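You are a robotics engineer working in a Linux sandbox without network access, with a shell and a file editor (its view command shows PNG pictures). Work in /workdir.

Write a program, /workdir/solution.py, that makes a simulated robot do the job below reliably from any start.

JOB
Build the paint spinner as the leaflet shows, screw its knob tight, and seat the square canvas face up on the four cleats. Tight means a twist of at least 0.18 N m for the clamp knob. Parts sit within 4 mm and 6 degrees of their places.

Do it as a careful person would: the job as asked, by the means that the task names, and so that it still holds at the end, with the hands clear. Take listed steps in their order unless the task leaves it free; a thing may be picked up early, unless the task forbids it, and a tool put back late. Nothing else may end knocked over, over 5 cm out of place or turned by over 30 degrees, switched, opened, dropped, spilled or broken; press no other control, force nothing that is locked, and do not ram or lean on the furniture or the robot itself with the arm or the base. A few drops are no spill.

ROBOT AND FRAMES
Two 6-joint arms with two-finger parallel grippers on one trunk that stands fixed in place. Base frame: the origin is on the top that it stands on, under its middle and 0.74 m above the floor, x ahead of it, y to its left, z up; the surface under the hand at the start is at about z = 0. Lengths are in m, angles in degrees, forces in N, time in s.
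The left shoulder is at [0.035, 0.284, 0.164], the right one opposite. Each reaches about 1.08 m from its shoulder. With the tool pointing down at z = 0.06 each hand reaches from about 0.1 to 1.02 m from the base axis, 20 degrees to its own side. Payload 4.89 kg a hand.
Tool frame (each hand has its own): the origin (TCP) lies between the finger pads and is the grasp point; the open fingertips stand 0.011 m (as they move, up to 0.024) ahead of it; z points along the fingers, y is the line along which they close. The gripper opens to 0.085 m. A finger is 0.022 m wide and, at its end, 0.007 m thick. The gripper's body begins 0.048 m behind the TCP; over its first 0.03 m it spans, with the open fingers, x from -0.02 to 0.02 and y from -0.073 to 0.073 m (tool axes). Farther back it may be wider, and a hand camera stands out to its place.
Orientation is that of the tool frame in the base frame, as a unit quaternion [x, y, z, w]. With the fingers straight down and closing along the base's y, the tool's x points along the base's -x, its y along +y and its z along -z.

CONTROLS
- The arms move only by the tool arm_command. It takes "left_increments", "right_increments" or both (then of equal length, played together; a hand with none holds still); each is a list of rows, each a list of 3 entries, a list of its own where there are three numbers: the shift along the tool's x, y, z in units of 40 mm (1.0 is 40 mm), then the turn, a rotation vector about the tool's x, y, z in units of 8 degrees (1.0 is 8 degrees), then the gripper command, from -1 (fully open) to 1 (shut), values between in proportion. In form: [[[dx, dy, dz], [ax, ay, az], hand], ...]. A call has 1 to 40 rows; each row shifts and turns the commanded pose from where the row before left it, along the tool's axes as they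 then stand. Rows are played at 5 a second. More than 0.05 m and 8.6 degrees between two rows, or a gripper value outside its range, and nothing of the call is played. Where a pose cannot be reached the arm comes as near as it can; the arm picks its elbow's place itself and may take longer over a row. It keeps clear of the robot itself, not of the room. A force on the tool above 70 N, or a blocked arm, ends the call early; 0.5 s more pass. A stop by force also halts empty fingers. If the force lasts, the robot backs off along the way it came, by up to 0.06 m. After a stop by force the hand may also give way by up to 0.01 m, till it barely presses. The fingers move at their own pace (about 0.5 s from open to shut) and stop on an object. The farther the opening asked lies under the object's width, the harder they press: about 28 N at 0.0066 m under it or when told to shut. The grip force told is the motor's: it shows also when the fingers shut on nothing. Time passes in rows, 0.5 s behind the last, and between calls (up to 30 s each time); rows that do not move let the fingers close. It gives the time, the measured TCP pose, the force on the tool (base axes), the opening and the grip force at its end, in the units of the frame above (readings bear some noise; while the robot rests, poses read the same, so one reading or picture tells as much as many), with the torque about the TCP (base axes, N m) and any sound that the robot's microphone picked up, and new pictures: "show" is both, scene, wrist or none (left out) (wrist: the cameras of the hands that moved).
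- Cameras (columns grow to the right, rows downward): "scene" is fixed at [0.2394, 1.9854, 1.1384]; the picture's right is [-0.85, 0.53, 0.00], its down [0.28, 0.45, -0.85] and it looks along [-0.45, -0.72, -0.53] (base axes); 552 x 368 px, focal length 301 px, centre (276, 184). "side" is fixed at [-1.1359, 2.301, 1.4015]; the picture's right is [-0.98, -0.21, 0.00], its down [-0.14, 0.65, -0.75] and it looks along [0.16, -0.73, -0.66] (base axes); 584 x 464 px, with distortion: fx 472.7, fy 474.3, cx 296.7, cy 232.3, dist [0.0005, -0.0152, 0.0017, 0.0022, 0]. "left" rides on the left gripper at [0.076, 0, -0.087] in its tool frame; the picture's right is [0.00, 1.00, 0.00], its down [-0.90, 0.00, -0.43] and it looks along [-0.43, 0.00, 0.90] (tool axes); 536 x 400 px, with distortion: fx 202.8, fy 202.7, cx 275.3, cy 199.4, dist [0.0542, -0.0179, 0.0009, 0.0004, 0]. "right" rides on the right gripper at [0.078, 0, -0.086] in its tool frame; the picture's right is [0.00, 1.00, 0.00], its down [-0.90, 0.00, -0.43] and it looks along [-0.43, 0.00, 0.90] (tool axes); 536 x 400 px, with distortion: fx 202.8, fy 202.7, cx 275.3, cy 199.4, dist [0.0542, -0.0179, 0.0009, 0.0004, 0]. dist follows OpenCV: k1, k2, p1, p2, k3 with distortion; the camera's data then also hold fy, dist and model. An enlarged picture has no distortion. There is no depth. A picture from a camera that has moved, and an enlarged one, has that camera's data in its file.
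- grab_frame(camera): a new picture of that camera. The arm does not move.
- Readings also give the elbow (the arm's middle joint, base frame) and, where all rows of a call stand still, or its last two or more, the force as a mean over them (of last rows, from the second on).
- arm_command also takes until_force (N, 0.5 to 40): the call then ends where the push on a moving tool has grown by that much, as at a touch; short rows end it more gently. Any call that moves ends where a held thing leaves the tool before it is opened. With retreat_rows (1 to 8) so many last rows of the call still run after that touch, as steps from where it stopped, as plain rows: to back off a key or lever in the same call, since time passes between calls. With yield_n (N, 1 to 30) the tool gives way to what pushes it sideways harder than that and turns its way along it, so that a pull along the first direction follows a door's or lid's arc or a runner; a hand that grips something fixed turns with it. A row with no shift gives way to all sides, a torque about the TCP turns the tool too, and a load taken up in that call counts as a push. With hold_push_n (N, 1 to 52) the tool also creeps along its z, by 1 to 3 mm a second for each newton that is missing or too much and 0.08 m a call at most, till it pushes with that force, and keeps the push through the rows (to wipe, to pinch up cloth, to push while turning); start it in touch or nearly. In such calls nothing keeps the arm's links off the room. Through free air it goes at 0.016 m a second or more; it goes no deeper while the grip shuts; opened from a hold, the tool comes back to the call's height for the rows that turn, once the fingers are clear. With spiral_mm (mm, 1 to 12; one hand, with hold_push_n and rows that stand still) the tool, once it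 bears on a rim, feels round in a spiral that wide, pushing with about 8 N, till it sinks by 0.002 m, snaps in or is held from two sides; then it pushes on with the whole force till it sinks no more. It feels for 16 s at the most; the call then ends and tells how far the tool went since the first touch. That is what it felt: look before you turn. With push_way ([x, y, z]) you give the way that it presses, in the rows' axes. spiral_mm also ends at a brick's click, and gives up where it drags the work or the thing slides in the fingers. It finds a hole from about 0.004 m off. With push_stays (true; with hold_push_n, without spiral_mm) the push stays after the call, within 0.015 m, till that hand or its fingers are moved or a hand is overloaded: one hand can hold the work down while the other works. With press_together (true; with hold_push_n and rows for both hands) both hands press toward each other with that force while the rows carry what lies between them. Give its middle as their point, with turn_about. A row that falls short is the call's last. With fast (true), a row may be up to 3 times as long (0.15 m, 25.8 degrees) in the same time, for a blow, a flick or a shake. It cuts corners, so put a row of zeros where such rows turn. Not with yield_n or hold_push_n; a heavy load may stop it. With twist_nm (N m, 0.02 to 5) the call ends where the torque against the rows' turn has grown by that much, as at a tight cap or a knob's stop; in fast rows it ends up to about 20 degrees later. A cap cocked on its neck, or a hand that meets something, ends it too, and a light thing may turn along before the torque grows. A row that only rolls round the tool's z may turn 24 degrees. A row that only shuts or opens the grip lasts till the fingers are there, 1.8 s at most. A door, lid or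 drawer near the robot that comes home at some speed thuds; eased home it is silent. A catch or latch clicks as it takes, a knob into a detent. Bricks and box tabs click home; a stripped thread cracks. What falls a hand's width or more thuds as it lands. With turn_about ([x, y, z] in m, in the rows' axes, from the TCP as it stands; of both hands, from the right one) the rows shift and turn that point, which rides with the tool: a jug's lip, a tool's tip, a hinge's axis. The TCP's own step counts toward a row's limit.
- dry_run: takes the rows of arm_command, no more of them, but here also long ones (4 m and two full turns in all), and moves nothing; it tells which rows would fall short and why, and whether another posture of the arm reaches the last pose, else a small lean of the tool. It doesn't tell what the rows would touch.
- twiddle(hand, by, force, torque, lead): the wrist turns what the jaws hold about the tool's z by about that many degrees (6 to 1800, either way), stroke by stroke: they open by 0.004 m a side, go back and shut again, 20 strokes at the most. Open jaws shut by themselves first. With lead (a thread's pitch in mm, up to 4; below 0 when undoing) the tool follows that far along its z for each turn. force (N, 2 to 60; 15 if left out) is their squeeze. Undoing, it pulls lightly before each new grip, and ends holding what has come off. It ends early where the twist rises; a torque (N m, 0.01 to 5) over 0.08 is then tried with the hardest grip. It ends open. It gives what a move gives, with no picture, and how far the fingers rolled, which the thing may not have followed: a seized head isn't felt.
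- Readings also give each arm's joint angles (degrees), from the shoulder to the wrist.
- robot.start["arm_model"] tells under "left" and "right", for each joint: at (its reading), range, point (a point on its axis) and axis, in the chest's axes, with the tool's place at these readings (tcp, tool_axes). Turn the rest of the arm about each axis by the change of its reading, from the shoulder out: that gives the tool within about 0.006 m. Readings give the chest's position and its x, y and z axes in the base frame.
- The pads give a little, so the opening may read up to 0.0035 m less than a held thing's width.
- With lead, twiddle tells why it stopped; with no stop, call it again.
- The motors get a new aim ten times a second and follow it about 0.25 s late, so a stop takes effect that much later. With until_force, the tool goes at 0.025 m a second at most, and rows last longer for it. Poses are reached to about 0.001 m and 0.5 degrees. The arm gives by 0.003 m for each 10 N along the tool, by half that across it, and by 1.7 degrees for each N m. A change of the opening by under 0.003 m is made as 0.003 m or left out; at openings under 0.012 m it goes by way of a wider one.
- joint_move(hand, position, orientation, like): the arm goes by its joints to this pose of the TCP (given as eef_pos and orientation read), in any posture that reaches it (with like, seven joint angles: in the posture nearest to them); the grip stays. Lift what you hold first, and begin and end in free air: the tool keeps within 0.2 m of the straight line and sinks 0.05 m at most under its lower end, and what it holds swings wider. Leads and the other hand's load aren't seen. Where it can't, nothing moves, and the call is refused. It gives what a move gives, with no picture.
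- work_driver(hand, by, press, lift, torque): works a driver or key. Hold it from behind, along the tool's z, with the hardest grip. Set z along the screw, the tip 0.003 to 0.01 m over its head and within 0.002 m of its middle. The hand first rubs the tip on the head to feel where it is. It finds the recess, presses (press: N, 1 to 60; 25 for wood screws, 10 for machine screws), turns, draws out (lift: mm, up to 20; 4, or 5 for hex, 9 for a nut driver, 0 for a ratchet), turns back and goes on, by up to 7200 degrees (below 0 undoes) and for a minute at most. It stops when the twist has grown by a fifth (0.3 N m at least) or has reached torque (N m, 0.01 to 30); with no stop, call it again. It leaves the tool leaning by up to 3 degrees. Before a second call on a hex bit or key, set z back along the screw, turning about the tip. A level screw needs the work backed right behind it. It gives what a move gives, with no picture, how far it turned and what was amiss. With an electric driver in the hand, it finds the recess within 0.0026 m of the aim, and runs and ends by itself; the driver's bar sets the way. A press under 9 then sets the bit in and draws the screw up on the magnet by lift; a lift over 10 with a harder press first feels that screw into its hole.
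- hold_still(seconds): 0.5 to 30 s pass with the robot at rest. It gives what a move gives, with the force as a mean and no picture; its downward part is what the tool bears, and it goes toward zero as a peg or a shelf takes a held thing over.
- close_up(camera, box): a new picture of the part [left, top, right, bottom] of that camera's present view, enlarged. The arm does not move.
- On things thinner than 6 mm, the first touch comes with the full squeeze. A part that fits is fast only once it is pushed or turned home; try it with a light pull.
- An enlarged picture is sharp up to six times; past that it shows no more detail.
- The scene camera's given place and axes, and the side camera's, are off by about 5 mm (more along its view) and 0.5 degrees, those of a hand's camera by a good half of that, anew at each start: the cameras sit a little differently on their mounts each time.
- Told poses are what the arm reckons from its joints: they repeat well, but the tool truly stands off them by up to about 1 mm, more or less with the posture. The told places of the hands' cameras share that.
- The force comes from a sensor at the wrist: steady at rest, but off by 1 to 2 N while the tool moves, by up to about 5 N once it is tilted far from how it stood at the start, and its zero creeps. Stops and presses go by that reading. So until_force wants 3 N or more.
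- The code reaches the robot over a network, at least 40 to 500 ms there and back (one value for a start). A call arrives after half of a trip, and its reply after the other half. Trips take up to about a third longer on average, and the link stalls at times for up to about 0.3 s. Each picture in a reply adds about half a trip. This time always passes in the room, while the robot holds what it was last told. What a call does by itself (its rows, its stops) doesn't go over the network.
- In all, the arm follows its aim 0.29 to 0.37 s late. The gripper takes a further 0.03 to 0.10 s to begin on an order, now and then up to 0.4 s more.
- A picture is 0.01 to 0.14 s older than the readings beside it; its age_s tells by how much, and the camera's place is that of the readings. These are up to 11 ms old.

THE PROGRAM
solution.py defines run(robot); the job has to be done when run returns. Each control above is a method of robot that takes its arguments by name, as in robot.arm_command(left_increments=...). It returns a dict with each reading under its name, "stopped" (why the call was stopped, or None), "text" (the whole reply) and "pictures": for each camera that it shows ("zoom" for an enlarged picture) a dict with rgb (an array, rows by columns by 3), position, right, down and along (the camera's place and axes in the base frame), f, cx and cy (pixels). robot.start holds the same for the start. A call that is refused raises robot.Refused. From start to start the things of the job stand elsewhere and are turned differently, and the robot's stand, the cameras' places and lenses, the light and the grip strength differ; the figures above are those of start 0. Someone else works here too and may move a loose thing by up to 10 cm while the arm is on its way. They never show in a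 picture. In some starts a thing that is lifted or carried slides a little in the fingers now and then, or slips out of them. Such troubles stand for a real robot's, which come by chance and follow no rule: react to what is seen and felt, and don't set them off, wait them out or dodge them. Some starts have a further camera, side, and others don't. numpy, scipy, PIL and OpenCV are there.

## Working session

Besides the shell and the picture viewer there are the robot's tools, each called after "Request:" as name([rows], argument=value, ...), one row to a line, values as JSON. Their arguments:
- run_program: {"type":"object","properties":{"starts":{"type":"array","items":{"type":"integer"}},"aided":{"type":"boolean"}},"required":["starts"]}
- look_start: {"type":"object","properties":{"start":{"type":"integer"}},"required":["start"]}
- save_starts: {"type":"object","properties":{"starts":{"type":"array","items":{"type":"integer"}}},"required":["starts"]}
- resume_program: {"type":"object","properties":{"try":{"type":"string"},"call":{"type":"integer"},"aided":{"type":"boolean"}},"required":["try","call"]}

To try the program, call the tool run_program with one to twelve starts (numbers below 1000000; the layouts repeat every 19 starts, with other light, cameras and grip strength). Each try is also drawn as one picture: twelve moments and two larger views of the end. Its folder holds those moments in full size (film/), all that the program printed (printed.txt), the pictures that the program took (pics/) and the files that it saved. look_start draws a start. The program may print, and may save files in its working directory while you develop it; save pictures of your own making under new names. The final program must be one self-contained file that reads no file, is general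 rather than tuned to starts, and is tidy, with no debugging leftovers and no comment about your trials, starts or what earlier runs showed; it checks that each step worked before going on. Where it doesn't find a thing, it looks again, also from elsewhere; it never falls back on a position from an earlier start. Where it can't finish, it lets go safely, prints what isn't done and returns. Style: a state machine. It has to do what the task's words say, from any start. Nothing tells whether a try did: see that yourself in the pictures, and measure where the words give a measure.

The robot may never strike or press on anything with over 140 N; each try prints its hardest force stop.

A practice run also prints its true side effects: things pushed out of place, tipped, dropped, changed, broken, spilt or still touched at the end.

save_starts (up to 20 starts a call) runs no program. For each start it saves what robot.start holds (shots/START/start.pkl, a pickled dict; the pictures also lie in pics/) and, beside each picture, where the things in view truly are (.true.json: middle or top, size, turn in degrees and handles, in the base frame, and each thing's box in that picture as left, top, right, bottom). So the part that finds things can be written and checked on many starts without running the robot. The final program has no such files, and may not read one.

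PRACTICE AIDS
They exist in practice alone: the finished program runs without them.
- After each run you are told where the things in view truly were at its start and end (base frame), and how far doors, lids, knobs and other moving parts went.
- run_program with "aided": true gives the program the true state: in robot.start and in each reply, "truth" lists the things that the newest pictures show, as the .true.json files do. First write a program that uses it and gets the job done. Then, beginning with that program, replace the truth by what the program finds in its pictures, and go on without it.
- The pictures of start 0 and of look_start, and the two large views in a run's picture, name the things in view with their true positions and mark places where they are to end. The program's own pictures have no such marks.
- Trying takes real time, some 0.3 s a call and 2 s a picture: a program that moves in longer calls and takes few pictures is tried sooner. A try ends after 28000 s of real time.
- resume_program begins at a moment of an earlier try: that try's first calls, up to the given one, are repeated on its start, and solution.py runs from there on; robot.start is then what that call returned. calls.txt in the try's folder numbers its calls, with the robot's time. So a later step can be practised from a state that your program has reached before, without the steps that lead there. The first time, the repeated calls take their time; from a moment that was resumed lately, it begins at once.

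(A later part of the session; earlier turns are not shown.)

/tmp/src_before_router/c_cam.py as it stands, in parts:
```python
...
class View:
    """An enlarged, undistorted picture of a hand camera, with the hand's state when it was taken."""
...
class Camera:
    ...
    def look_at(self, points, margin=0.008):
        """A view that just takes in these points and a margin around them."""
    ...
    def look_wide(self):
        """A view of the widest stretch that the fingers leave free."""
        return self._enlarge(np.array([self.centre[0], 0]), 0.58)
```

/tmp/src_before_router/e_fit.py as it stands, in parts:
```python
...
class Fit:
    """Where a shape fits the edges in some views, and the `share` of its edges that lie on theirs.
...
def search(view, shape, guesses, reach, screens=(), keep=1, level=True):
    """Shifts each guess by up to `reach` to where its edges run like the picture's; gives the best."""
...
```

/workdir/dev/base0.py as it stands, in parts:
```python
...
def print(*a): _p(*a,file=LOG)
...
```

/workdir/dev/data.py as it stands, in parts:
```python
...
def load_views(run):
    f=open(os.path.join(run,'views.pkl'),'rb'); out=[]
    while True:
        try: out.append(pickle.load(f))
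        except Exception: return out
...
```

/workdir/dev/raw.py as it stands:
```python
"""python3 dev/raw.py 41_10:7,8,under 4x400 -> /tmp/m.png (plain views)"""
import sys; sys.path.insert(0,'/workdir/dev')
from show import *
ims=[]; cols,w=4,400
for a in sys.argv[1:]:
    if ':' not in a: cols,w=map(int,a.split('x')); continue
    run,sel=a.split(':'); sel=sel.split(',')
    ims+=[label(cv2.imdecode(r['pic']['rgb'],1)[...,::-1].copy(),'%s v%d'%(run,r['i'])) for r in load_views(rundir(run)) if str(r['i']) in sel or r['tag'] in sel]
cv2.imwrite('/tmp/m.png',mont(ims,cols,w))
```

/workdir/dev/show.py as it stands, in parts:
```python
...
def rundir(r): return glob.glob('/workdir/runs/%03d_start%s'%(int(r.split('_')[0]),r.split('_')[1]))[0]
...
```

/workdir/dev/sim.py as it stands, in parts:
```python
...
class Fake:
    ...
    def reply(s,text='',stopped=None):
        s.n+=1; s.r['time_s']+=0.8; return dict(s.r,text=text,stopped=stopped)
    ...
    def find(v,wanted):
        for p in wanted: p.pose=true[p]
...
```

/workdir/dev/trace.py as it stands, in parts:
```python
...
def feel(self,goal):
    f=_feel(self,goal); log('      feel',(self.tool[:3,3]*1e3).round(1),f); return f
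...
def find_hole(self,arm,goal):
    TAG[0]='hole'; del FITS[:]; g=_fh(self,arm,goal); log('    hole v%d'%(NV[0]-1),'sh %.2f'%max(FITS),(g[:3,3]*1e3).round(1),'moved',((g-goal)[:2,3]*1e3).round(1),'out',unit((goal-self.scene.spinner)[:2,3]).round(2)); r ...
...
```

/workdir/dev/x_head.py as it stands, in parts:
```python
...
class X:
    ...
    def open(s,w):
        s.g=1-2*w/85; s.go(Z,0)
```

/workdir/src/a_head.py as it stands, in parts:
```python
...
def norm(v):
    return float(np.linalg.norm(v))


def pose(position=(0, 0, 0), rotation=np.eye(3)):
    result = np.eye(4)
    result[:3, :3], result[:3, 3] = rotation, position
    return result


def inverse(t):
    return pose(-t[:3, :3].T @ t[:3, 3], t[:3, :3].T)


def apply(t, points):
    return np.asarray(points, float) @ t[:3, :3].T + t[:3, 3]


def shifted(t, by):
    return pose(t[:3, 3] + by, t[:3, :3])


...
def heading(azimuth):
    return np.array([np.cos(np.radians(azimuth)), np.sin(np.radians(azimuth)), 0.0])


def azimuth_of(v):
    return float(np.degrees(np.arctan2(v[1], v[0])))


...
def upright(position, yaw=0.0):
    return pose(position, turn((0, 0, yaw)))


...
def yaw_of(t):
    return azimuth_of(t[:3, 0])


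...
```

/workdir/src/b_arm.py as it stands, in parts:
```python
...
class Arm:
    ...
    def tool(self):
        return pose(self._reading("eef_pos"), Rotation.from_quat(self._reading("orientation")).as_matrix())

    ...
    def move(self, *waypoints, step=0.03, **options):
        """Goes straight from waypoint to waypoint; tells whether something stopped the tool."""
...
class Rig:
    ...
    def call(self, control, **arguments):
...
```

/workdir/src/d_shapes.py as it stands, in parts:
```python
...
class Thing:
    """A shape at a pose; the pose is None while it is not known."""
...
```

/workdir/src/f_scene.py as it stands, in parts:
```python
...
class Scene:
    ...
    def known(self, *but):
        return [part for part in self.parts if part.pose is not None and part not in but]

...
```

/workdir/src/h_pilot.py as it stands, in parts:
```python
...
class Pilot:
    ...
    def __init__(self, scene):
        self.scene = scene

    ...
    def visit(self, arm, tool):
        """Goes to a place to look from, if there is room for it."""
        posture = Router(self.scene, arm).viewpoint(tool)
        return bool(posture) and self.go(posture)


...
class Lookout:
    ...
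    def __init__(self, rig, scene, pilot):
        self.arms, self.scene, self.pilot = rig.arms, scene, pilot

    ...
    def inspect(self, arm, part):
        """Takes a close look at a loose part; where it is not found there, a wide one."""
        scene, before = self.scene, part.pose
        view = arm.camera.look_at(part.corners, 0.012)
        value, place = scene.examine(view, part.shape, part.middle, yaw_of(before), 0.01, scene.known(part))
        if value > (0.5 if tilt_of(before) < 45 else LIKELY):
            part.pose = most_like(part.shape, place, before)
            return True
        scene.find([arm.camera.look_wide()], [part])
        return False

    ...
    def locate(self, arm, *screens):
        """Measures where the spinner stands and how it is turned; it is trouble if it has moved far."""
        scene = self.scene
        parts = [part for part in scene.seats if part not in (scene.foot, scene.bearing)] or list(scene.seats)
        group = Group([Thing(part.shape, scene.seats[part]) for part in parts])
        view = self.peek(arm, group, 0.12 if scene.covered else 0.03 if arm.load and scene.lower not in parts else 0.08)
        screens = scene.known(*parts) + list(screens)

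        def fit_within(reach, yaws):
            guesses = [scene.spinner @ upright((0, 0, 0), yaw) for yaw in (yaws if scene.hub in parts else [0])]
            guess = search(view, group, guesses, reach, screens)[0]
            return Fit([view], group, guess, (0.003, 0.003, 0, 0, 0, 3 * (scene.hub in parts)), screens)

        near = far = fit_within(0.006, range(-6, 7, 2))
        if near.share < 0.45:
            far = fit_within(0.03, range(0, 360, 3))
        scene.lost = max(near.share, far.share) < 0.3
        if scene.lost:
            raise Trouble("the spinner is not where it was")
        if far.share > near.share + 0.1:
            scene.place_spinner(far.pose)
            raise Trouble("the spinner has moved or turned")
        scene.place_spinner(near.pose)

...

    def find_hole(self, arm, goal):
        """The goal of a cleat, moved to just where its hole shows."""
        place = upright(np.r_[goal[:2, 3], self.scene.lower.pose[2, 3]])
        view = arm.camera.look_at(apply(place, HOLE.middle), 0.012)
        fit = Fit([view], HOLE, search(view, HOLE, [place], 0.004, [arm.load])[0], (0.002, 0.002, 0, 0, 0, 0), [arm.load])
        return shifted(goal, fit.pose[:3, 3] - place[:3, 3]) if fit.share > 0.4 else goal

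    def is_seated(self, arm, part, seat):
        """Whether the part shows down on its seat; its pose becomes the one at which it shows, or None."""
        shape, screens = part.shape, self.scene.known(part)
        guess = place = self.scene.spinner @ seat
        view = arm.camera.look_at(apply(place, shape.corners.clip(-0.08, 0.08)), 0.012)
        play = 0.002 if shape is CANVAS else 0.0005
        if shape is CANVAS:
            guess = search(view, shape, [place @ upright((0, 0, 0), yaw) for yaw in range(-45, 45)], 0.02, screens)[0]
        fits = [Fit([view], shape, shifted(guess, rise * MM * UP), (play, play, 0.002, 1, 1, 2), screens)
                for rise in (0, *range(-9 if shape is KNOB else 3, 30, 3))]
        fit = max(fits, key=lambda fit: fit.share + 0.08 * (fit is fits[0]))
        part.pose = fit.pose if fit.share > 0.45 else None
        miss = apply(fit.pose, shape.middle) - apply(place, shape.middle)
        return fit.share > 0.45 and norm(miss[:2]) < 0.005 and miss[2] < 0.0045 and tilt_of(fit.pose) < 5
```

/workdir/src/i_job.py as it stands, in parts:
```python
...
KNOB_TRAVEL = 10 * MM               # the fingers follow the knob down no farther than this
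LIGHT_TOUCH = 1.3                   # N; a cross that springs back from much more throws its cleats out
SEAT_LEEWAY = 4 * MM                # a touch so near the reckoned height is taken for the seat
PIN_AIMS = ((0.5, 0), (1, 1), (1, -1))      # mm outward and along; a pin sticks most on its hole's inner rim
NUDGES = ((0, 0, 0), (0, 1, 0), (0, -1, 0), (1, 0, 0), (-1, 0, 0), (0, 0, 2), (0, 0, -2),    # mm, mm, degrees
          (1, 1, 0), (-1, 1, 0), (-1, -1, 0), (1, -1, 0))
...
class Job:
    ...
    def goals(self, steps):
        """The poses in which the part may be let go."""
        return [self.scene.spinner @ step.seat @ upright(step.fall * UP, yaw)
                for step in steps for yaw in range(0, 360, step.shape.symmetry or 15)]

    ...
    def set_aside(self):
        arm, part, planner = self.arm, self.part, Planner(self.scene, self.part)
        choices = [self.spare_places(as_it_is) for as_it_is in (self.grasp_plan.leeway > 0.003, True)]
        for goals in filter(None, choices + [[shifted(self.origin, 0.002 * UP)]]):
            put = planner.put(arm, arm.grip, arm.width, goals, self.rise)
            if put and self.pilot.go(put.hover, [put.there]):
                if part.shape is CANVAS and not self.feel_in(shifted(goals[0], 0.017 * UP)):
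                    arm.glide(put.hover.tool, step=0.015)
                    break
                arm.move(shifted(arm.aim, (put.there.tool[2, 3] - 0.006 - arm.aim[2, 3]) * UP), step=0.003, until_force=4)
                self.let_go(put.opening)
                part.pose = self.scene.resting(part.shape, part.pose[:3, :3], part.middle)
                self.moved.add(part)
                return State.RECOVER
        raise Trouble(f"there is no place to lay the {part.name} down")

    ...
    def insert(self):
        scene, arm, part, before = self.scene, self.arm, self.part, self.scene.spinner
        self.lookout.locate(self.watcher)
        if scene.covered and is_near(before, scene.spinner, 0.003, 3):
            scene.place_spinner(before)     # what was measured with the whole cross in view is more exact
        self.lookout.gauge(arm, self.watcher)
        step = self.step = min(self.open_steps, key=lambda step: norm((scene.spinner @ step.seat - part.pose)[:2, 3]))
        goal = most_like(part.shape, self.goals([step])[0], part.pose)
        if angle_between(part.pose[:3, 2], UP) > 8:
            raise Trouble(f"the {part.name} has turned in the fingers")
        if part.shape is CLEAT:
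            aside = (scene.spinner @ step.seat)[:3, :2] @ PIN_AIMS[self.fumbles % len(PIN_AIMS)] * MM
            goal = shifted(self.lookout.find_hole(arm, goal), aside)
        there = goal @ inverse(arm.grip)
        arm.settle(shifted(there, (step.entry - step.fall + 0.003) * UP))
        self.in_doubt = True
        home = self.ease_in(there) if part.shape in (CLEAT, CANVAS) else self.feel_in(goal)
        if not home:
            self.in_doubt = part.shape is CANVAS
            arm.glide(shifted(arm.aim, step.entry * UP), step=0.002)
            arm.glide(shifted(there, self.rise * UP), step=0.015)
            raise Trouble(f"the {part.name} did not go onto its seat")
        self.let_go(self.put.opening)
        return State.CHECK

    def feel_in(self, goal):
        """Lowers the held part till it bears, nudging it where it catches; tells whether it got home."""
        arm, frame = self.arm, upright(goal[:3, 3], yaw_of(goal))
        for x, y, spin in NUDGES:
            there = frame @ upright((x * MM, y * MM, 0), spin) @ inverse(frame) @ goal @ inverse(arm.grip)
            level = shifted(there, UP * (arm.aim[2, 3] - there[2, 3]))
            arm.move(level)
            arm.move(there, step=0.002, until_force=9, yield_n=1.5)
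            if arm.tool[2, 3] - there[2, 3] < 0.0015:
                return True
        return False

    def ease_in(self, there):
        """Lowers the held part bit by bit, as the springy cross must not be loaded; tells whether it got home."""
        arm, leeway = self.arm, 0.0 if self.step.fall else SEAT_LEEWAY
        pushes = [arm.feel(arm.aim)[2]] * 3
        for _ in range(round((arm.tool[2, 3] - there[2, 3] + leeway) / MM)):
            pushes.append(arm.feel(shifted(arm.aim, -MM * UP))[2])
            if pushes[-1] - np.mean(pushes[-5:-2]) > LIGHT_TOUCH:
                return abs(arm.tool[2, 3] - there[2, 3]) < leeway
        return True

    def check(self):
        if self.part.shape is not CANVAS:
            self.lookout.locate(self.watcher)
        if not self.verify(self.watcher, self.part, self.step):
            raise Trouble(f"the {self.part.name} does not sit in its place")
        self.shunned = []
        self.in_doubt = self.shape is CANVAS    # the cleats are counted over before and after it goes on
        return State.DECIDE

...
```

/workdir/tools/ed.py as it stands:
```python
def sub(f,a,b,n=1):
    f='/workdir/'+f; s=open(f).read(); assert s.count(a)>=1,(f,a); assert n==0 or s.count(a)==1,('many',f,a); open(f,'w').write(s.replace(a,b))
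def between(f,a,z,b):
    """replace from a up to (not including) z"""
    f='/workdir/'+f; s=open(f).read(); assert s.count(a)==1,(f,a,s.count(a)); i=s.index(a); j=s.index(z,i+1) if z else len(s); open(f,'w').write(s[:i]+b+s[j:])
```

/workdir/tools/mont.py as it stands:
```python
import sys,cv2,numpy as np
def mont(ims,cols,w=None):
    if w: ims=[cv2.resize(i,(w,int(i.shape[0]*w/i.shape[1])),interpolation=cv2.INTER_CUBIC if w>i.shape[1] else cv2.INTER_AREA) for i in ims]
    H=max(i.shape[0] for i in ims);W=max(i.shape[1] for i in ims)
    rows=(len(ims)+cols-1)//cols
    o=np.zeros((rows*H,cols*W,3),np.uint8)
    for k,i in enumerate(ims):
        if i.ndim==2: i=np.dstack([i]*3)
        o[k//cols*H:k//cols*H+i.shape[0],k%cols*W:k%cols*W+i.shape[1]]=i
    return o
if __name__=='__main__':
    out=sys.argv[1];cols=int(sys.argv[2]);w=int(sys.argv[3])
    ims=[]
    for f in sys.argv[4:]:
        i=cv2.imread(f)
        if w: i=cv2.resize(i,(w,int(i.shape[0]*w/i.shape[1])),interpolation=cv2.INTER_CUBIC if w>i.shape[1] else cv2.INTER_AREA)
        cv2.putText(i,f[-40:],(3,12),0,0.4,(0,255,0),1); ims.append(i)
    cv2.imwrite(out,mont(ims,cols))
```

```bash
cd /workdir; PYTHONPATH=tools python3 - <<'E'
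from ed import *
f='src/i_job.py'
between(f,'    def ease_in(self, there):','    def check(self):','''    def ease_down(self, height):
        """Lowers the tool bit by bit to this height; tells whether it touched first, and the force before it began."""
        arm = self.arm
        forces = [arm.feel(arm.aim)] * 3
        for _ in range(round((arm.tool[2, 3] - height) / MM)):
            forces.append(arm.feel(shifted(arm.aim, -MM * UP)))
            if (forces[-1] - np.mean(forces[-5:-2], axis=0))[2] > LIGHT_TOUCH:
                return True, np.mean(forces[2:7], axis=0)
        return False, np.mean(forces[2:7], axis=0)

    def pin_in(self, there):
        """Lowers a cleat into its hole, then eases off, so that the cross does not rock back when the fingers open."""
        arm = self.arm
        touched, free = self.ease_down(there[2, 3] - CROSS_PLAY)
        if touched:
            return False
        arm.move(shifted(arm.aim, CROSS_PLAY * UP), step=MM)
        for _ in range(3):
            push = (arm.feel(arm.aim) - free) * (1, 1, 0)
            if norm(push) < LIGHT_TOUCH:
                break
            arm.move(shifted(arm.aim, MM * push / np.abs(push).max()))
        return True

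    def lay_on(self, there):
        """Lowers the canvas till the cleats bear it; tells whether that is on their shoulders."""
        self.ease_down(there[2, 3] - SEAT_LEEWAY)
        return self.arm.tool[2, 3] - there[2, 3] < SEAT_LEEWAY

''')
sub(f,'''        home = self.ease_in(there) if part.shape in (CLEAT, CANVAS) else self.feel_in(goal)
        if not home:''','''        if not {CLEAT: self.pin_in, CANVAS: self.lay_on}.get(part.shape, self.feel_in)(there):''')
sub(f,'''    def feel_in(self, goal):
        """Lowers the held part till it bears, nudging it where it catches; tells whether it got home."""
        arm, frame = self.arm, upright(goal[:3, 3], yaw_of(goal))
        for x, y, spin in NUDGES:
            there = frame @ upright((x * MM, y * MM, 0), spin) @ inverse(frame) @ goal @ inverse(arm.grip)
''','''    def feel_in(self, home):
        """Lowers the held part till it bears, nudging it where it catches; tells whether the tool got home."""
        arm, goal = self.arm, home @ self.arm.grip
        frame = upright(goal[:3, 3], yaw_of(goal))
        for x, y, spin in NUDGES:
            there = frame @ upright((x * MM, y * MM, 0), spin) @ inverse(frame) @ home
''')
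sub(f,'self.feel_in(shifted(goals[0], 0.017 * UP))','self.feel_in(shifted(put.there.tool, 0.017 * UP))')
sub(f,'LIGHT_TOUCH = 1.3                   # N; a cross that springs back from much more throws its cleats out\n','LIGHT_TOUCH = 1.3                   # N\nCROSS_PLAY = 2 * MM                 # how far a cleat can tip the cross; rocking back, it would throw the others out\n')
f='src/h_pilot.py'
between(f,'    def find_hole(self, arm, goal):','    def is_seated(','''    def find_hole(self, arm, goal):
        """The goal of a cleat, moved to just where its hole shows; the hand steps aside if the cleat hides it."""
        place, here, screens = upright(np.r_[goal[:2, 3], self.scene.lower.pose[2, 3]]), arm.aim, [arm.load]
        for aside in (0, 0.025, -0.025):
            if not aside or self.pilot.visit(arm, shifted(here, aside * heading(azimuth_of(here[:3, 0])))):
                view = arm.camera.look_at(apply(place, HOLE.middle), 0.012)
                guess = search(view, HOLE, [place], 0.004, screens)[0]
                fit = Fit([view], HOLE, guess, (0.002, 0.002, 0, 0, 0, 0), screens)
                if fit.share > 0.4:
                    return shifted(goal, fit.pose[:3, 3] - place[:3, 3])
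        return goal

''')
E
grep -n "find_hole" -A6 dev/trace.py | cut -c1-250; for s in 33 35 41; do grep -B2 -A0 "lower arm is not where" runs/054_start$s/log.txt | grep inspect | cut -c1-150; done; grep -B2 "spinner is not where" runs/054_start34/log.txt | cut -c1-150; cat src/e_fit.py
```

```text
51:_fh=Lookout.find_hole
52:def find_hole(self,arm,goal):
53-    TAG[0]='hole'; del FITS[:]; g=_fh(self,arm,goal); log('    hole v%d'%(NV[0]-1),'sh %.2f'%max(FITS),(g[:3,3]*1e3).round(1),'moved',((g-goal)[:2,3]*1e3).round(1),'out',unit((goal-self.scene.spinner)[:2,3]).round(2)); return g
54:Lookout.find_hole=find_hole
    inspect v33 sh 0.48 False lower arm [283.3 307.3  15. ] t0 y97 | err [-5.7 49.3  0. ] t0 y-83.0 
    inspect v35 sh 0.63 False lower arm [281.  326.4  15. ] t0 y97 | err [-8.  68.4  0. ] t0 y-83.0 
    inspect v37 sh 0.53 False lower arm [295.1 210.3  15. ] t0 y97 | err [  6.1 -47.7   0. ] t0 y-83.0 
    inspect v39 sh 0.61 False lower arm [292.  236.5  15. ] t0 y97 | err [  3.  -21.5   0. ] t0 y-83.0 
    inspect v41 sh 0.64 False lower arm None 
    inspect v33 sh 0.47 False lower arm [289.  312.9  15. ] t0 y91 | err [-0.  26.9 -0. ] t0 y-89.0 
    inspect v35 sh 0.61 False lower arm None 
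    inspect v33 sh 0.53 False lower arm [222.7 317.3  15. ] t0 y97 | err [-6.3 67.3 -0. ] t0 y-83.0 
    inspect v35 sh 0.72 False lower arm [235.  202.1  15. ] t0 y97 | err [  6.  -47.9   0. ] t0 y-83.0 
    inspect v37 sh 0.46 False lower arm None 
INSERT hub #75 t160 cpu16
    locate v28 sh 0.00 EXC foot [303.6  42.   37. ] t0 y135 | err [ 0.6  0.  -0. ] t0 y-73.0 
TROUBLE insert the spinner is not where it was
--
INSERT hub #103 t217 cpu22
    locate v39 sh 0.00 EXC foot [303.5  41.9  37. ] t0 y135 | err [ 0.5 -0.1  0. ] t0 y-73.0 
TROUBLE insert the spinner is not where it was
--
INSERT hub #131 t273 cpu27
    locate v50 sh 0.00 EXC foot [303.5  41.7  37. ] t0 y135 | err [ 0.5 -0.3  0. ] t0 y-73.0 
TROUBLE insert the spinner is not where it was


# ---------------------------------------------------------------------------- fitting shapes to views

def sample(image, pixels):
    grid = np.ascontiguousarray(pixels, np.float32)
    return cv2.remap(image, grid, None, cv2.INTER_LINEAR, borderMode=cv2.BORDER_CONSTANT)


def showing(view, shape, place, screens=()):
    """The edge points of a shape that show in a view, their pixels, and the edges' normals there."""
    points, tangents = shape.outline(apply(inverse(place), view.eye))
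    points, tangents = apply(place, points), tangents @ place[:3, :3].T
    pixels = view.project(points)
    keep = view.inside(pixels)
    for screen in (view.fingers, *screens):
        keep[keep] = ~screen.hides(points[keep], view.eye)
    along = unit(view.project(points[keep] + 1e-4 * tangents[keep]) - pixels[keep])
    return points[keep], pixels[keep], along[:, ::-1] * (1, -1)


def nearest_edges(view, pixels, normals, reach):
    """How far along each normal the likeliest edge lies, in pixels, and how sure it is (0 to 1)."""
    blur = max(1.0, reach / 5)
    offsets = np.linspace(-reach - 1, reach + 1, 2 * int(reach / blur * 1.3 + 2) + 1)
    across, down = (sample(slope, pixels[:, None] + offsets[:, None] * normals[:, None]) for slope in view.slopes(blur))
    nx, ny = normals[:, :1, None], normals[:, 1:, None]
    step, skew = np.linalg.norm(across * nx + down * ny, axis=2), np.linalg.norm(down * nx - across * ny, axis=2)
    before, here, after = step[:, :-2], step[:, 1:-1], step[:, 2:]
    strength = np.maximum(here - 1.5 * skew[:, 1:-1] - 0.6, 0) * (here > before) * (here >= after)
    sureness = strength / (strength + 1.5)
    best = np.arange(len(pixels)), np.argmax(sureness * np.exp(-(offsets[1:-1] / reach) ** 2), axis=1)
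    between = (after - before)[best] / np.maximum(2 * (2 * here - before - after)[best], 1e-6)
    return offsets[1:-1][best[1]] + np.clip(between, -0.5, 0.5) * (offsets[1] - offsets[0]), sureness[best]


def edge_planes(view, shape, place, screens, reach):
    """Edge points, the planes through the eye in which they are seen to lie, and the sureness."""
    points, pixels, normals = showing(view, shape, place, screens)
    if len(points) < 4:
        return np.empty((0, 3)), np.empty((0, 4)), np.empty(0)
    offsets, sureness = nearest_edges(view, pixels, normals, max(2.5, reach / view.pixel_size(points.mean(0))))
    level = ((pixels - view.centre) * normals).sum(1) + offsets
    planes = unit(np.c_[normals, -level / view.focal]) @ view.pose[:3, :3].T
    return points, np.c_[planes, -planes @ view.eye], sureness


class Fit:
    """Where a shape fits the edges in some views, and the `share` of its edges that lie on theirs.

    `leeway` tells how far it may plausibly be from the guess: three shifts and three turns, along
    and about the columns of `axes`.
    """

    def __init__(self, views, shape, guess, leeway, screens=(), reach=1.5 * MM, axes=np.eye(3)):
        self.pose = guess
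        pivot = apply(guess, shape.middle)
        scale = np.kron(np.eye(2), axes) * np.r_[leeway[:3], np.radians(leeway[3:])]
        finest = max(0.45 * MM, 2 * min(view.pixel_size(pivot) for view in views))
        change = np.zeros(6)
        for span in (*np.geomspace(max(reach, finest), finest, 4 + int(reach / (1.5 * MM))), finest):
            found = [edge_planes(view, shape, self.pose, screens, span) for view in views]
            points, planes, sureness = (np.concatenate(column) for column in zip(*found))
            points = apply(inverse(self.pose), points)
            for _ in range(4):
                placed = apply(self.pose, points)
                misses = (placed * planes[:, :3]).sum(1) + planes[:, 3]
                weights = sureness / (1 + (3 * misses / span) ** 2) * 400 / finest ** 2 / max(len(points), 100)
                slopes = np.c_[planes[:, :3], np.cross(placed - apply(self.pose, shape.middle), planes[:, :3])] @ scale
                change -= np.linalg.solve(slopes.T * weights @ slopes + np.eye(6), slopes.T @ (weights * misses) + change)
                shift, spin = np.split(scale @ change, 2)
                self.pose = pose(pivot + shift, turn(np.degrees(spin))) @ shifted(guess, -pivot)
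        self.count = len(points)
        self.share = float(np.sum(np.minimum(3 * sureness, 1) * np.exp(-(misses / finest) ** 2)) / max(len(points), 30))


def search(view, shape, guesses, reach, screens=(), keep=1, level=True):
    """Shifts each guess by up to `reach` to where its edges run like the picture's; gives the best."""
    middle = apply(guesses[0], shape.middle)
    cell = max(1.0, max(0.6 * MM, reach / 25) / view.pixel_size(middle))
    steps = int(np.ceil(reach / view.pixel_size(middle) / cell))
    runs = cv2.resize(edge_directions(*view.slopes(0.6 * cell)), None, None, 1 / cell, 1 / cell, cv2.INTER_AREA)
    runs = np.pad(runs.transpose(2, 0, 1), ((0, 0), (steps, steps + 2), (steps, steps + 2)))
    windows = np.lib.stride_tricks.sliding_window_view(runs, (2 * steps + 1,) * 2, axis=(1, 2))
    results = []
    for guess in guesses:
        _, pixels, normals = showing(view, shape, guess, screens)
        column, row = ((pixels + 0.5) / cell).astype(int).T
        nx, ny = np.float32(normals.T)
        score = np.tensordot(np.array([nx ** 2 - ny ** 2, 2 * nx * ny]), windows[:, row, column]) / max(len(nx), 30)
        offset = (np.array(np.unravel_index(score.argmax(), score.shape))[::-1] - steps) * cell
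        middle = apply(guess, shape.middle)
        if level:
            shift = view.on_level(view.project(middle) + offset, middle[2]) - middle
        else:
            shift = view.pose[:3, :2] @ offset * view.pixel_size(middle)
        results.append((score.max(), shifted(guess, shift)))
    return [place for _, place in sorted(results, key=lambda result: -result[0])[:keep]]


def silhouette(view, thing):
    mask = np.zeros(view.rgb.shape[:2], np.uint8)
    for solid in thing.shape.solids:
        pixels = np.clip(view.project(apply(thing.pose, solid.corners)), -5000, 5000)
        cv2.fillConvexPoly(mask, cv2.convexHull(np.int32(pixels.round())), 1)
    return mask


def merit(view, shape, fit, screens=()):
    """How well a fit is borne out (0 to 1): by its edges, its colour, and how much of it shows."""
    area = silhouette(view, Thing(shape, fit.pose))
    for screen in (view.fingers, *screens):
        area[silhouette(view, screen) > 0] = 0
    coloured = (area & view.mask(shape.colour)).sum() / max(area.sum(), 1)
    shown = fit.count / max(len(shape.outline(apply(inverse(fit.pose), view.eye))[0]), 1)
    return fit.share * min(1.0, coloured / 0.55) * min(1.0, shown / 0.6)
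```

```bash
cd /workdir; grep -n "def pin_in" src/i_job.py; cat src/c_cam.py; python3 dev/raw.py 54_33:33,34,35 54_41:35,36 54_34:28 3x420
```

```text
348:    def pin_in(self, there):

# ----------------------------------------------------------------------------------------- cameras

ANY_HUE = (-60, 300)
COLOURS = {                         # ranges of hue, saturation and value
    "red": ((-20, 18), (0.47, 1), (0.1, 1)), "teal": ((135, 196), (0.2, 1), (0.08, 1)),
    "blue": ((198, 228), (0.16, 0.7), (0.1, 0.65)), "yellow": ((39, 62), (0.6, 1), (0.3, 1)),
    "wood": ((24, 43), (0.29, 0.6), (0.2, 1)), "brass": ((33, 65), (0.27, 1), (0.12, 1)),
    "white": (ANY_HUE, (0, 0.28), (0.4, 1)), "grey": (ANY_HUE, (0, 0.3), (0.2, 1)),
    "black": (ANY_HUE, (0, 0.36), (0, 0.58))}


def contrast(rgb, blur):
    """How brightness and colour change across and down a picture, in units of its own grain."""
    tones = cv2.GaussianBlur(np.log(np.float32(rgb) + 12), (0, 0), blur)
    tones = cv2.transform(tones, blur * np.array([[0.3, 0.4, 0.3], [1, -1, 0], [0.4, 0.4, -0.8]]))
    across, down = (cv2.Scharr(tones, -1, dx, 1 - dx) / 12.8 for dx in (1, 0))
    grain = float(1.5 * np.sqrt(np.percentile((across[::3, ::3] ** 2 + down[::3, ::3] ** 2).sum(2), 35)) + 0.02)
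    return across / grain, down / grain


def edge_directions(across, down):
    """Cosine and sine of twice each edge's direction; they fade where there is no edge."""
    doubled = np.dstack([(across ** 2 - down ** 2).sum(2), 2 * (across * down).sum(2)])
    return doubled / ((across ** 2 + down ** 2).sum(2, keepdims=True) + 12)


def told_pose(picture):
    axes = np.column_stack([picture["right"], picture["down"], picture["along"]])
    return pose(picture["position"], Rotation.from_matrix(axes).as_matrix())


class View:
    """An enlarged, undistorted picture of a hand camera, with the hand's state when it was taken."""

    def __init__(self, camera, picture, opening):
        self.camera = camera
        self.rgb = np.ascontiguousarray(picture["rgb"], np.uint8)
        self.focal, self.centre = picture["f"], np.array([picture["cx"], picture["cy"]]) - 0.5
        self.told = told_pose(picture)
        self.tool = self.told @ inverse(camera.mount)
        self.fingers = fingers_at(self.tool, opening - 1.5 * MM)
        self._slopes = {}

    @property
    def pose(self):
        return self.told @ self.camera.correction

    @property
    def eye(self):
        return self.pose[:3, 3]

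    def project(self, points):
        local = apply(inverse(self.pose), points)
        return self.centre + self.focal * local[..., :2] / np.maximum(local[..., 2:], 1e-4)

    def on_level(self, pixels, z):
        """Where the rays through these pixels meet the level plane at height z."""
        flat = (np.asarray(pixels, float) - self.centre) / self.focal
        rays = np.concatenate([flat, np.ones_like(flat[..., :1])], -1) @ self.pose[:3, :3].T
        return self.eye + rays * (z - self.eye[2]) / np.minimum(rays[..., 2:], -1e-3)

    def inside(self, pixels, border=2):
        size = np.array(self.rgb.shape[1::-1])
        return np.all((pixels > border) & (pixels < size - 1 - border), axis=-1)

    def pixel_size(self, point):
        return max(apply(inverse(self.pose), point)[2], 0.03) / self.focal

    def slopes(self, blur):
        level = int(np.clip(round(2 * np.log2(blur)), 0, 5))
        if level not in self._slopes:
            self._slopes[level] = contrast(self.rgb, 2 ** (level / 2))
        return self._slopes[level]

    def hsv(self):
        hsv = cv2.cvtColor(cv2.GaussianBlur(np.float32(self.rgb) / 255, (0, 0), 0.9), cv2.COLOR_RGB2HSV)
        hsv[..., 0] = (hsv[..., 0] + 60) % 360 - 60
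        return hsv

    def rings(self):
        return ring_hints(self)

    def mask(self, colour):
        low, high = np.float32(COLOURS[colour]).T
        return cv2.inRange(self.hsv, low, high) // 255


class Camera:
    """A hand camera; `correction` is how it truly sits on its mount."""

    def __init__(self, arm, picture):
        self.arm = arm
        self.mount = inverse(arm.tool) @ told_pose(picture)
        self.correction = np.eye(4)
        self.size = np.array(picture["rgb"].shape[1::-1])
        self.focal, self.centre = picture["f"], np.array([picture["cx"], picture["cy"]])
        self.radial = np.asarray(picture.get("dist", (0, 0)))[:2]

    def _enlarge(self, middle, share):
        half = self.size * np.clip(share, 1 / 6, 0.98) / 2
        middle = np.clip(middle, half, self.size - half)
        box = [int(round(v)) for v in (*(middle - half), *(middle + half))]
        reply = self.arm.rig.call("close_up", camera=self.arm.name, box=box)
        return View(self, reply["pictures"]["zoom"], self.arm.width)

    def look_at(self, points, margin=0.008):
        """A view that just takes in these points and a margin around them."""
        local = apply(inverse(self.arm.tool @ self.mount @ self.correction), np.atleast_2d(points))
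        depth = np.maximum(local[:, 2:], 0.03)
        flat = local[:, :2] / depth
        r2 = np.minimum((flat ** 2).sum(1, keepdims=True), 2.5)
        pixels = self.centre + self.focal * flat * (1 + self.radial[0] * r2 + self.radial[1] * r2 ** 2)
        pad = self.focal * margin / depth
        low, high = np.clip((pixels - pad).min(0), 0, self.size), np.clip((pixels + pad).max(0), 0, self.size)
        return self._enlarge((low + high) / 2, ((high - low) / self.size).max())

    def look_wide(self):
        """A view of the widest stretch that the fingers leave free."""
        return self._enlarge(np.array([self.centre[0], 0]), 0.58)
```

View /tmp/m.png

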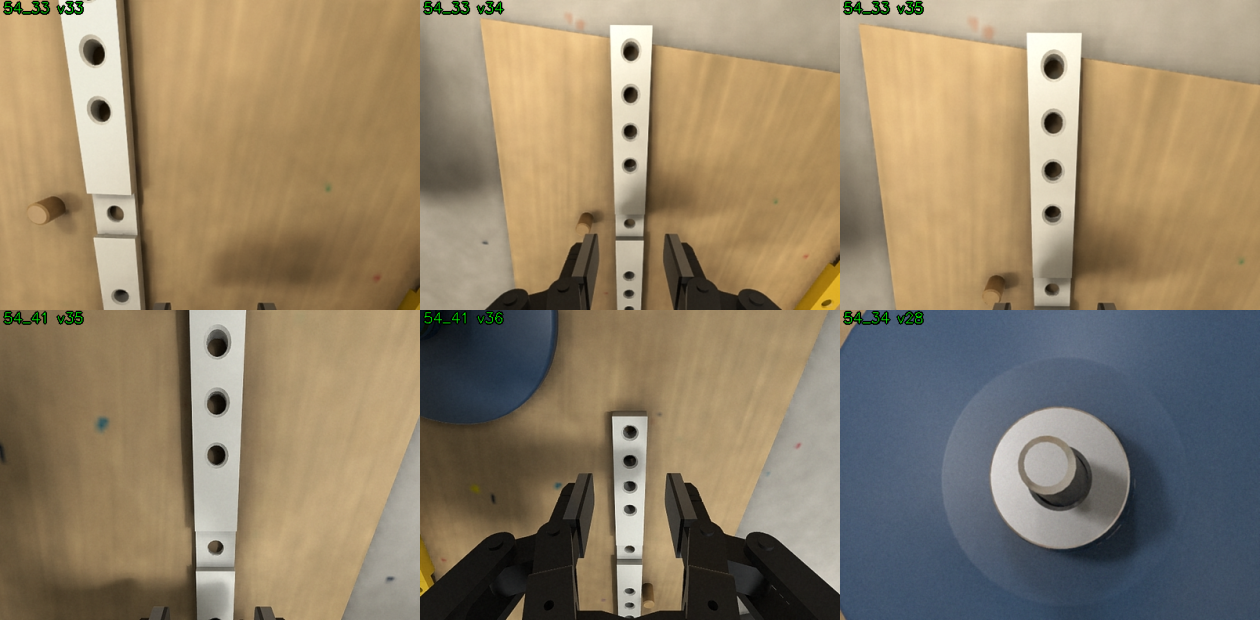

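```bash
cd /workdir && PYTHONPATH=tools python3 - <<'E'
from ed import *
f='src/h_pilot.py'
sub(f,'''        scene.find([arm.camera.look_wide()], [part])
''','''        self.pilot.visit(arm, shifted(arm.aim, 0.18 * UP))
        scene.find([arm.camera.look_wide()], [part])
''')
sub(f,'where it is not found there, a wide one.','where it is not found there, a wide one from higher up.')
sub(f,'        screens = scene.known(*parts) + list(screens)\n','        screens = scene.known(arm.load, *parts) + view.load + list(screens)\n')
f='src/c_cam.py'
sub(f,'def __init__(self, camera, picture, opening):','def __init__(self, camera, picture, opening, load=()):')
sub(f,'        self._slopes = {}\n','        self.load = list(load)\n        self._slopes = {}\n')
sub(f,'''        reply = self.arm.rig.call("close_up", camera=self.arm.name, box=box)
        return View(self, reply["pictures"]["zoom"], self.arm.width)''','''        arm = self.arm
        picture = arm.rig.call("close_up", camera=arm.name, box=box)["pictures"]["zoom"]
        return View(self, picture, arm.width, [Thing(arm.load.shape, arm.load.pose)] if arm.load else ())''')
E
for r in 054_start32 042_start27; do grep -B7 -A8 "canvas slipped" runs/$r/log.txt | cut -c1-190; done; cat dev/show.py | cut -c1-220 | head -30; python3 - <<'E'
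import sys; sys.path.insert(0,'/workdir/dev')
from show import *
for r in('54_32','42_27'):
    V=load_views(rundir(r)); print([(v['i'],v['tag']) for v in V if v['tag']=='sweep'][8:40:3]); print([t for t in V[-1]['truth'] if t['name']=='square canvas'])
E
```

```text
    locate v92 sh 0.62  hub [369.4  94.5  72.7] t0 y127 | err [-0.6 -0.5 -0.3] t0 y-54.0 
    inspect v93 sh 0.94 True canvas [ 441.5 -185.3   84.4] t90 y-90 | err [ 1.5 -0.3 -0.6] t90 y-90.0 
GRASP canvas #321 t764 cpu30
  #324 arm_com left {'until_force': 5} [0.4415, -0.1859, 0.1638] F [0.8, 0.1, 0.2] w 0.0352  
  #326 arm_com left {'until_force': 12} [0.4409, -0.1856, 0.2139] F [1.0, -0.3, -1.2] w 0.0168  
CARRY canvas #326 t776 cpu30
  #327 arm_com left {} [0.3799, -0.201, 0.3032] F [1.0, 0.0, -0.7] w 0.0 stopped in row 6 (left hand): the held thing left the tool; the commanded pose is now the measured one 
TROUBLE carry the canvas slipped out of the fingers
RECOVER canvas #327 t779 cpu31
  #328 hold_st right {'seconds': 1.0} [0.3647, -0.4132, 0.5256] F [-0.3, 1.6, 0.7] w 0.036  
AUDIT canvas #328 t780 cpu31
    is_seated v94 sh 0.23 False canvas None 
    locate v95 sh 0.65  hub [371.1  94.5  72.7] t0 y127 | err [ 1.1 -0.5 -0.3] t0 y-54.0 
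    is_seated v96 sh 0.83 True cleat [329.8 150.7  98.9] t0 y127 | err [ 1.8 -0.3 -1.1] t0 y163.0 
    is_seated v97 sh 0.80 True cleat [412.4  38.7  99.5] t0 y-53 | err [ 1.4 -0.3 -0.5] t0 y152.0 
    is_seated v98 sh 0.82 True cleat [315.5  52.1 100.1] t1 y-143 | err [1.5 0.1 0.1] t0 y99.0 
    locate v93 sh 0.67  hub [327.8 129.2  72.8] t0 y146 | err [-1.2  0.2 -0.2] t0 y55.0 
    inspect v94 sh 0.98 True canvas [ 439.4 -184.8   84.3] t90 y-90 | err [-0.6  0.2 -0.7] t90 y-90.0 
GRASP canvas #326 t760 cpu38
  #329 arm_com left {'until_force': 5} [0.4398, -0.1893, 0.1639] F [0.0, -0.5, -0.2] w 0.0365  
  #331 arm_com left {'until_force': 12} [0.4399, -0.1889, 0.2133] F [0.0, -0.6, -1.8] w 0.0167  
CARRY canvas #331 t771 cpu38
  #332 arm_com left {} [0.3793, -0.1045, 0.2604] F [-1.2, -2.0, -0.9] w 0.0 stopped in row 12 (left hand): the held thing left the tool; the commanded pose is now the measured one ['heard: t
TROUBLE carry the canvas slipped out of the fingers
RECOVER canvas #332 t775 cpu39
  #333 hold_st right {'seconds': 1.0} [0.3649, -0.4142, 0.5226] F [0.2, -0.1, -0.2] w 0.0365  
AUDIT canvas #333 t776 cpu39
    is_seated v95 sh 0.22 False canvas None 
    locate v96 sh 0.69  hub [328.8 128.5  72.8] t0 y145 | err [-0.2 -0.5 -0.2] t0 y55.0 
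    is_seated v97 sh 0.84 True cleat [271.7 167.8  97.8] t0 y145 | err [ 0.7 -0.2 -2.2] t0 y-91.0 
    is_seated v98 sh 0.78 True cleat [386.1  89.5  99.5] t1 y-35 | err [ 0.1 -0.5 -0.5] t0 y70.0 
    is_seated v99 sh 0.79 True cleat [289.3  71.2  98.9] t1 y-125 | err [ 0.3 -0.8 -1.1] t0 y116.0 
"""python3 dev/show.py RUN kinds|v1,v2 [cols width] -> /tmp/m.png with fitted outlines"""
import sys; sys.path.insert(0,'/workdir/dev')
from data import *
def events(run):
    f=open(os.path.join(run,'events.pkl'),'rb'); out=[]
    while True:
        try: out.append(pickle.load(f))
        except Exception: return out
def scene_of(S,sn):
    sc=S.Scene()
    if sn['board'] is not None: sc.board.pose=sc.leaflets.pose=sn['board']; sc.room.pose=S.upright(sn['board'][:3,3])
    for p,T in zip(sc.parts,sn['poses']): p.pose=T
    sc.seats={sc.parts[k]:s for k,s in sn['seats'].items()}; sc.spinner=sn['spinner']
    return sc
def rundir(r): return glob.glob('/workdir/runs/%03d_start%s'%(int(r.split('_')[0]),r.split('_')[1]))[0]
if __name__=='__main__':
    S=source(); ims=[]; cols,w=4,400
    for a in sys.argv[1:]:
        if ':' not in a: cols,w=map(int,a.split('x')); continue
        run,sel=a.split(':'); sel=sel.split(','); R=load_views(rundir(run))
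        for e in events(rundir(run)):
            if 'v0' not in e or e['kind']=='sweep' and 'sweep' not in sel and not any(x.isdigit() for x in sel): continue
            for i in range(e['v0'],e['v1']) or [e['v1']-1]:
                if e['kind'] in sel or str(i) in sel:
                    v=make_view(S,R[i]); im=bgr(v); sc=scene_of(S,e['after']); s0=scene_of(S,e['before'])
                    P=[sc.parts.index(p) for p in sc.seats] if e['kind']=='locate' else [e['part']] if e['part'] is not None else []
                    for k in P:
                        if sc.parts[k].pose is not None: draw_outline(S,im,v,sc.parts[k].shape,sc.parts[k].pose)
                        elif s0.parts[k].pose is not None: draw_outline(S,im,v,sc.parts[k].shape,s0.parts[k].pose,(255,0,255))
                    ims.append(label(im,'%s v%d %s %.2f'%(run,i,e['kind'],e['share'])))
[(100, 'sweep'), (103, 'sweep'), (106, 'sweep'), (109, 'sweep'), (112, 'sweep'), (115, 'sweep'), (124, 'sweep'), (127, 'sweep'), (130, 'sweep'), (133, 'sweep'), (136, 'sweep')]
[{'name': 'square canvas', 'centre': [0.306, -0.179, 0.03], 'size': [0.152, 0.152, 0.017], 'yaw': -96.0, 'tilt': 179, 'foot_top_z': [0.02, 0.041]}]
[(101, 'sweep'), (104, 'sweep'), (107, 'sweep'), (110, 'sweep'), (113, 'sweep'), (116, 'sweep'), (125, 'sweep'), (128, 'sweep'), (131, 'sweep'), (134, 'sweep'), (137, 'sweep')]
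[{'name': 'square canvas', 'centre': [0.288, -0.078, 0.028], 'size': [0.152, 0.152, 0.017], 'yaw': -96.0, 'tilt': 173, 'foot_top_z': [0.009, 0.046]}]
```

```bash
cd /workdir && python3 dev/raw.py 54_32:104,105,106,107 42_27:103,106,107,108 4x380
```

```text
(no output)
```

View /tmp/m.png

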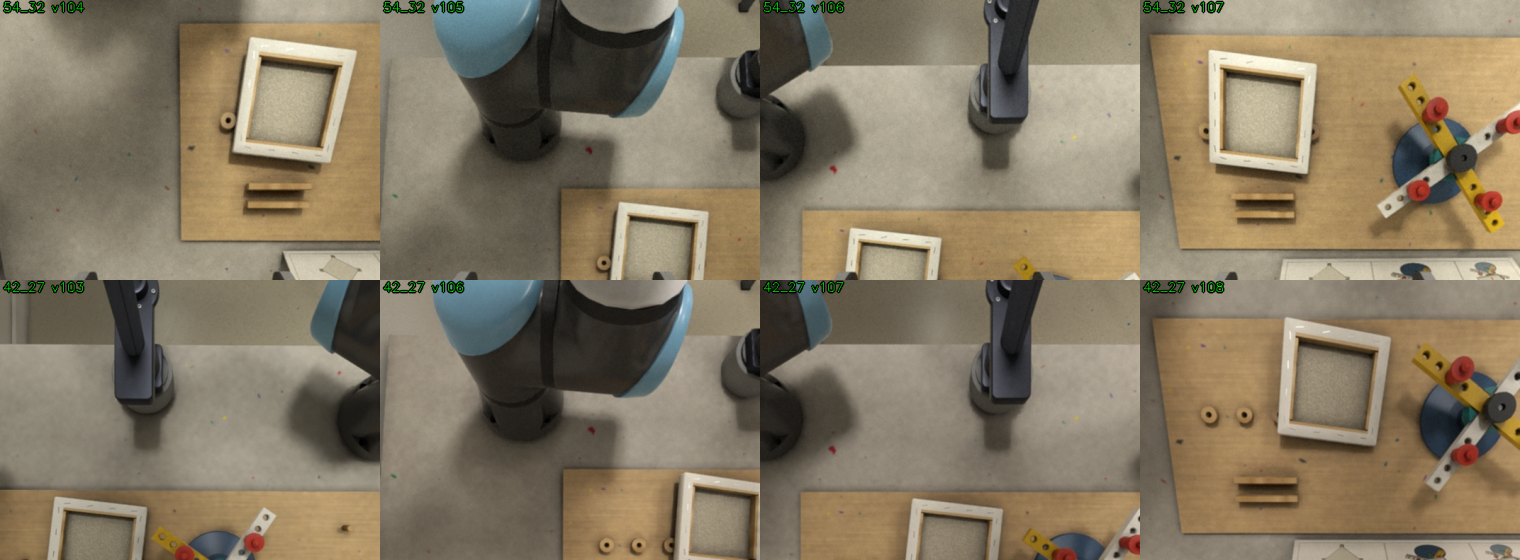

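```bash
cd /workdir; cat src/a_head.py | sed -n 1,112p; cat dev/data.py | cut -c1-240
```

```text
"""Builds the paint spinner of the leaflet, tightens its knob and seats the canvas on the cleats.

Poses are 4 x 4 matrices in the base frame, lengths are in metres, angles in degrees.  A part's own
frame has its origin in the middle of its underside and z pointing up, as it sits in the spinner.
"""
import collections
import contextlib
import enum
import functools
import itertools
from typing import NamedTuple

import cv2
import numpy as np
from scipy.optimize import least_squares
from scipy.spatial import ConvexHull
from scipy.spatial.distance import cdist
from scipy.spatial.transform import Rotation

MM = 0.001
UP = np.array([0.0, 0.0, 1.0])


class Trouble(Exception):
    """A step did not work out."""


class Dropped(Trouble):
    """The held part has left the fingers."""


# ---------------------------------------------------------------------------------------- geometry

def unit(v):
    v = np.asarray(v, float)
    return v / np.maximum(np.linalg.norm(v, axis=-1, keepdims=True), 1e-12)


def norm(v):
    return float(np.linalg.norm(v))


def pose(position=(0, 0, 0), rotation=np.eye(3)):
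    result = np.eye(4)
    result[:3, :3], result[:3, 3] = rotation, position
    return result


def inverse(t):
    return pose(-t[:3, :3].T @ t[:3, 3], t[:3, :3].T)


def apply(t, points):
    return np.asarray(points, float) @ t[:3, :3].T + t[:3, 3]


def shifted(t, by):
    return pose(t[:3, 3] + by, t[:3, :3])


def turn(vector):
    """The rotation matrix of a rotation vector given in degrees."""
    return cv2.Rodrigues(np.radians(np.asarray(vector, float)))[0]


def turn_vector(rotation):
    return Rotation.from_matrix(rotation).as_rotvec(degrees=True)


def heading(azimuth):
    return np.array([np.cos(np.radians(azimuth)), np.sin(np.radians(azimuth)), 0.0])


def azimuth_of(v):
    return float(np.degrees(np.arctan2(v[1], v[0])))


def angle_between(a, b):
    return float(np.degrees(np.arccos(np.clip(unit(a) @ unit(b), -1, 1))))


def swing(a, b):
    """The shortest rotation that takes direction a to direction b."""
    axis = np.cross(a, b)
    return turn(unit(axis if norm(axis) > 1e-9 else (1, 0, 0)) * angle_between(a, b))


def is_near(a, b, distance, angle):
    change = inverse(a) @ b
    return norm(change[:3, 3]) < distance and norm(turn_vector(change[:3, :3])) < angle


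def wrap(angle, period=360.0):
    return (angle + period / 2) % period - period / 2


def upright(position, yaw=0.0):
    return pose(position, turn((0, 0, yaw)))


def tilt_of(t):
    return angle_between(t[:3, 2], UP)


def yaw_of(t):
    return azimuth_of(t[:3, 0])


def tool_down(yaw=0.0, pitch=0.0):
    """Fingers down, the camera looking toward `yaw`; `pitch` swings the fingertips that way too."""
    return turn((0, 0, yaw)) @ turn((0, -pitch, 0)) @ np.diag([-1.0, 1.0, -1.0])

"""offline access to recorded runs"""
import pickle, glob, os, sys, types
import numpy as np, cv2
np.set_printoptions(precision=4,suppress=True,linewidth=200)
def load_views(run):
    f=open(os.path.join(run,'views.pkl'),'rb'); out=[]
    while True:
        try: out.append(pickle.load(f))
        except Exception: return out
def survey_run(s): return glob.glob(f'/workdir/runs/01[34]_start{s}')[0]
def all_truth(views):
    T={}
    for v in views:
        for t in v['truth'] or []: T[(t['name'],tuple(np.round(np.array(t['centre'])/0.004)))]=t
    return list(T.values())
def source(pat='/workdir/src/*.py'):
    m=types.ModuleType('sol'); sys.modules['sol']=m
    for f in sorted(glob.glob(pat)): exec(compile(open(f).read(),f,'exec'),m.__dict__)
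    return m
class Cam:
    def __init__(s,mount,corr): s.mount=mount; s.correction=corr
def make_view(S,v,cam=None):
    p=dict(v['pic']); p['rgb']=cv2.imdecode(p['rgb'],1)
    w=S.View(cam or Cam(v['mount'],v['corr']),p,v['width']); w.rec=v
    return w
sys.path.insert(0,'/workdir/tools')
from mont import mont
def draw_solids(S,im,view,shape,T,col=(0,255,0),k=1):
    for so in shape.solids:
        P=S.apply(T,so.skin(0.02)); P=P[S.apply(S.inverse(view.pose),P)[:,2]>0.01]
        if len(P)>2: cv2.polylines(im,[cv2.convexHull(((view.project(P)+.5)*k*16-8).astype(np.int32))],True,col,1,cv2.LINE_AA,4)
def draw_outline(S,im,view,shape,T,col=(0,255,0),k=1):
    P,_=shape.outline(S.apply(S.inverse(T),view.eye))
    for p in (view.project(S.apply(T,P))+.5)*k-.5:
        if abs(p).max()<5000: cv2.circle(im,(int(p[0]*16),int(p[1]*16)),14,col,-1,cv2.LINE_AA,4)
def bgr(view,k=1): return cv2.resize(view.rgb[...,::-1].copy(),None,fx=k,fy=k,interpolation=cv2.INTER_CUBIC)
def label(im,t,sc=0.6): cv2.putText(im,str(t),(4,int(28*sc)),0,sc,(0,0,0),3); cv2.putText(im,str(t),(4,int(28*sc)),0,sc,(0,255,0),1); return im
def ring_peaks(S,items,rs,zs,n=8,x0=0):
    """items: (view, pose, screens); strongest (r,z) rings in mm"""
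    from scipy.ndimage import maximum_filter
    A=np.linspace(0,2*np.pi,90,endpoint=False); rim=np.c_[np.cos(A),np.sin(A),0*A]; tan=np.cross([0,0,1],rim)
    H=np.zeros((len(zs),len(rs))); N=H+1e-6
    for v,T in items:
        ax,ay=v.slopes(1.4)
        for i,z in enumerate(zs):
            P=S.apply(T,(rs[:,None,None]*rim+[x0,0,z])*1e-3); p=v.project(P); t=S.unit(v.project(P+1e-4*tan@T[:3,:3].T)-p)
            gx,gy=S.sample(ax,p),S.sample(ay,p)
            a=((gx*t[...,1:]-gy*t[...,:1])**2).sum(2); b=((gx*t[...,:1]+gy*t[...,1:])**2).sum(2)
            H[i]+=(a**.25-b**.25).sum(1); N[i]+=v.inside(p).sum(1)
    H/=N; I=np.argwhere(H==maximum_filter(H,(9,7))); I=sorted(I,key=lambda k:-H[tuple(k)])[:n]
    return [(round(float(rs[j]),2),round(float(zs[i]),2),round(float(H[i,j]),2)) for i,j in I]
def true_things(S,T):
    SH={'spinner foot':S.FOOT,'thrust bearing':S.BEARING,'spinner hub':S.HUB,'brass washer':S.WASHER,'clamp knob':S.KNOB,'canvas cleat':S.CLEAT,'lower arm':S.LOWER_ARM,'upper arm':S.UPPER_ARM,'square canvas':S.CANVAS}
    out=[]
    for t in T:
        if t['name'] in SH:
            sh=SH[t['name']]; Q=S.turn((0,0,t['yaw']))
            if sh is S.CANVAS and t['tilt']>80: Q=S.turn((0,0,t['yaw']+90))@S.turn((0,-90,0))
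            th=S.Thing(sh,S.pose(t['centre']-Q@sh.middle,Q)); th.truth=t; out.append(th)
    return out
```

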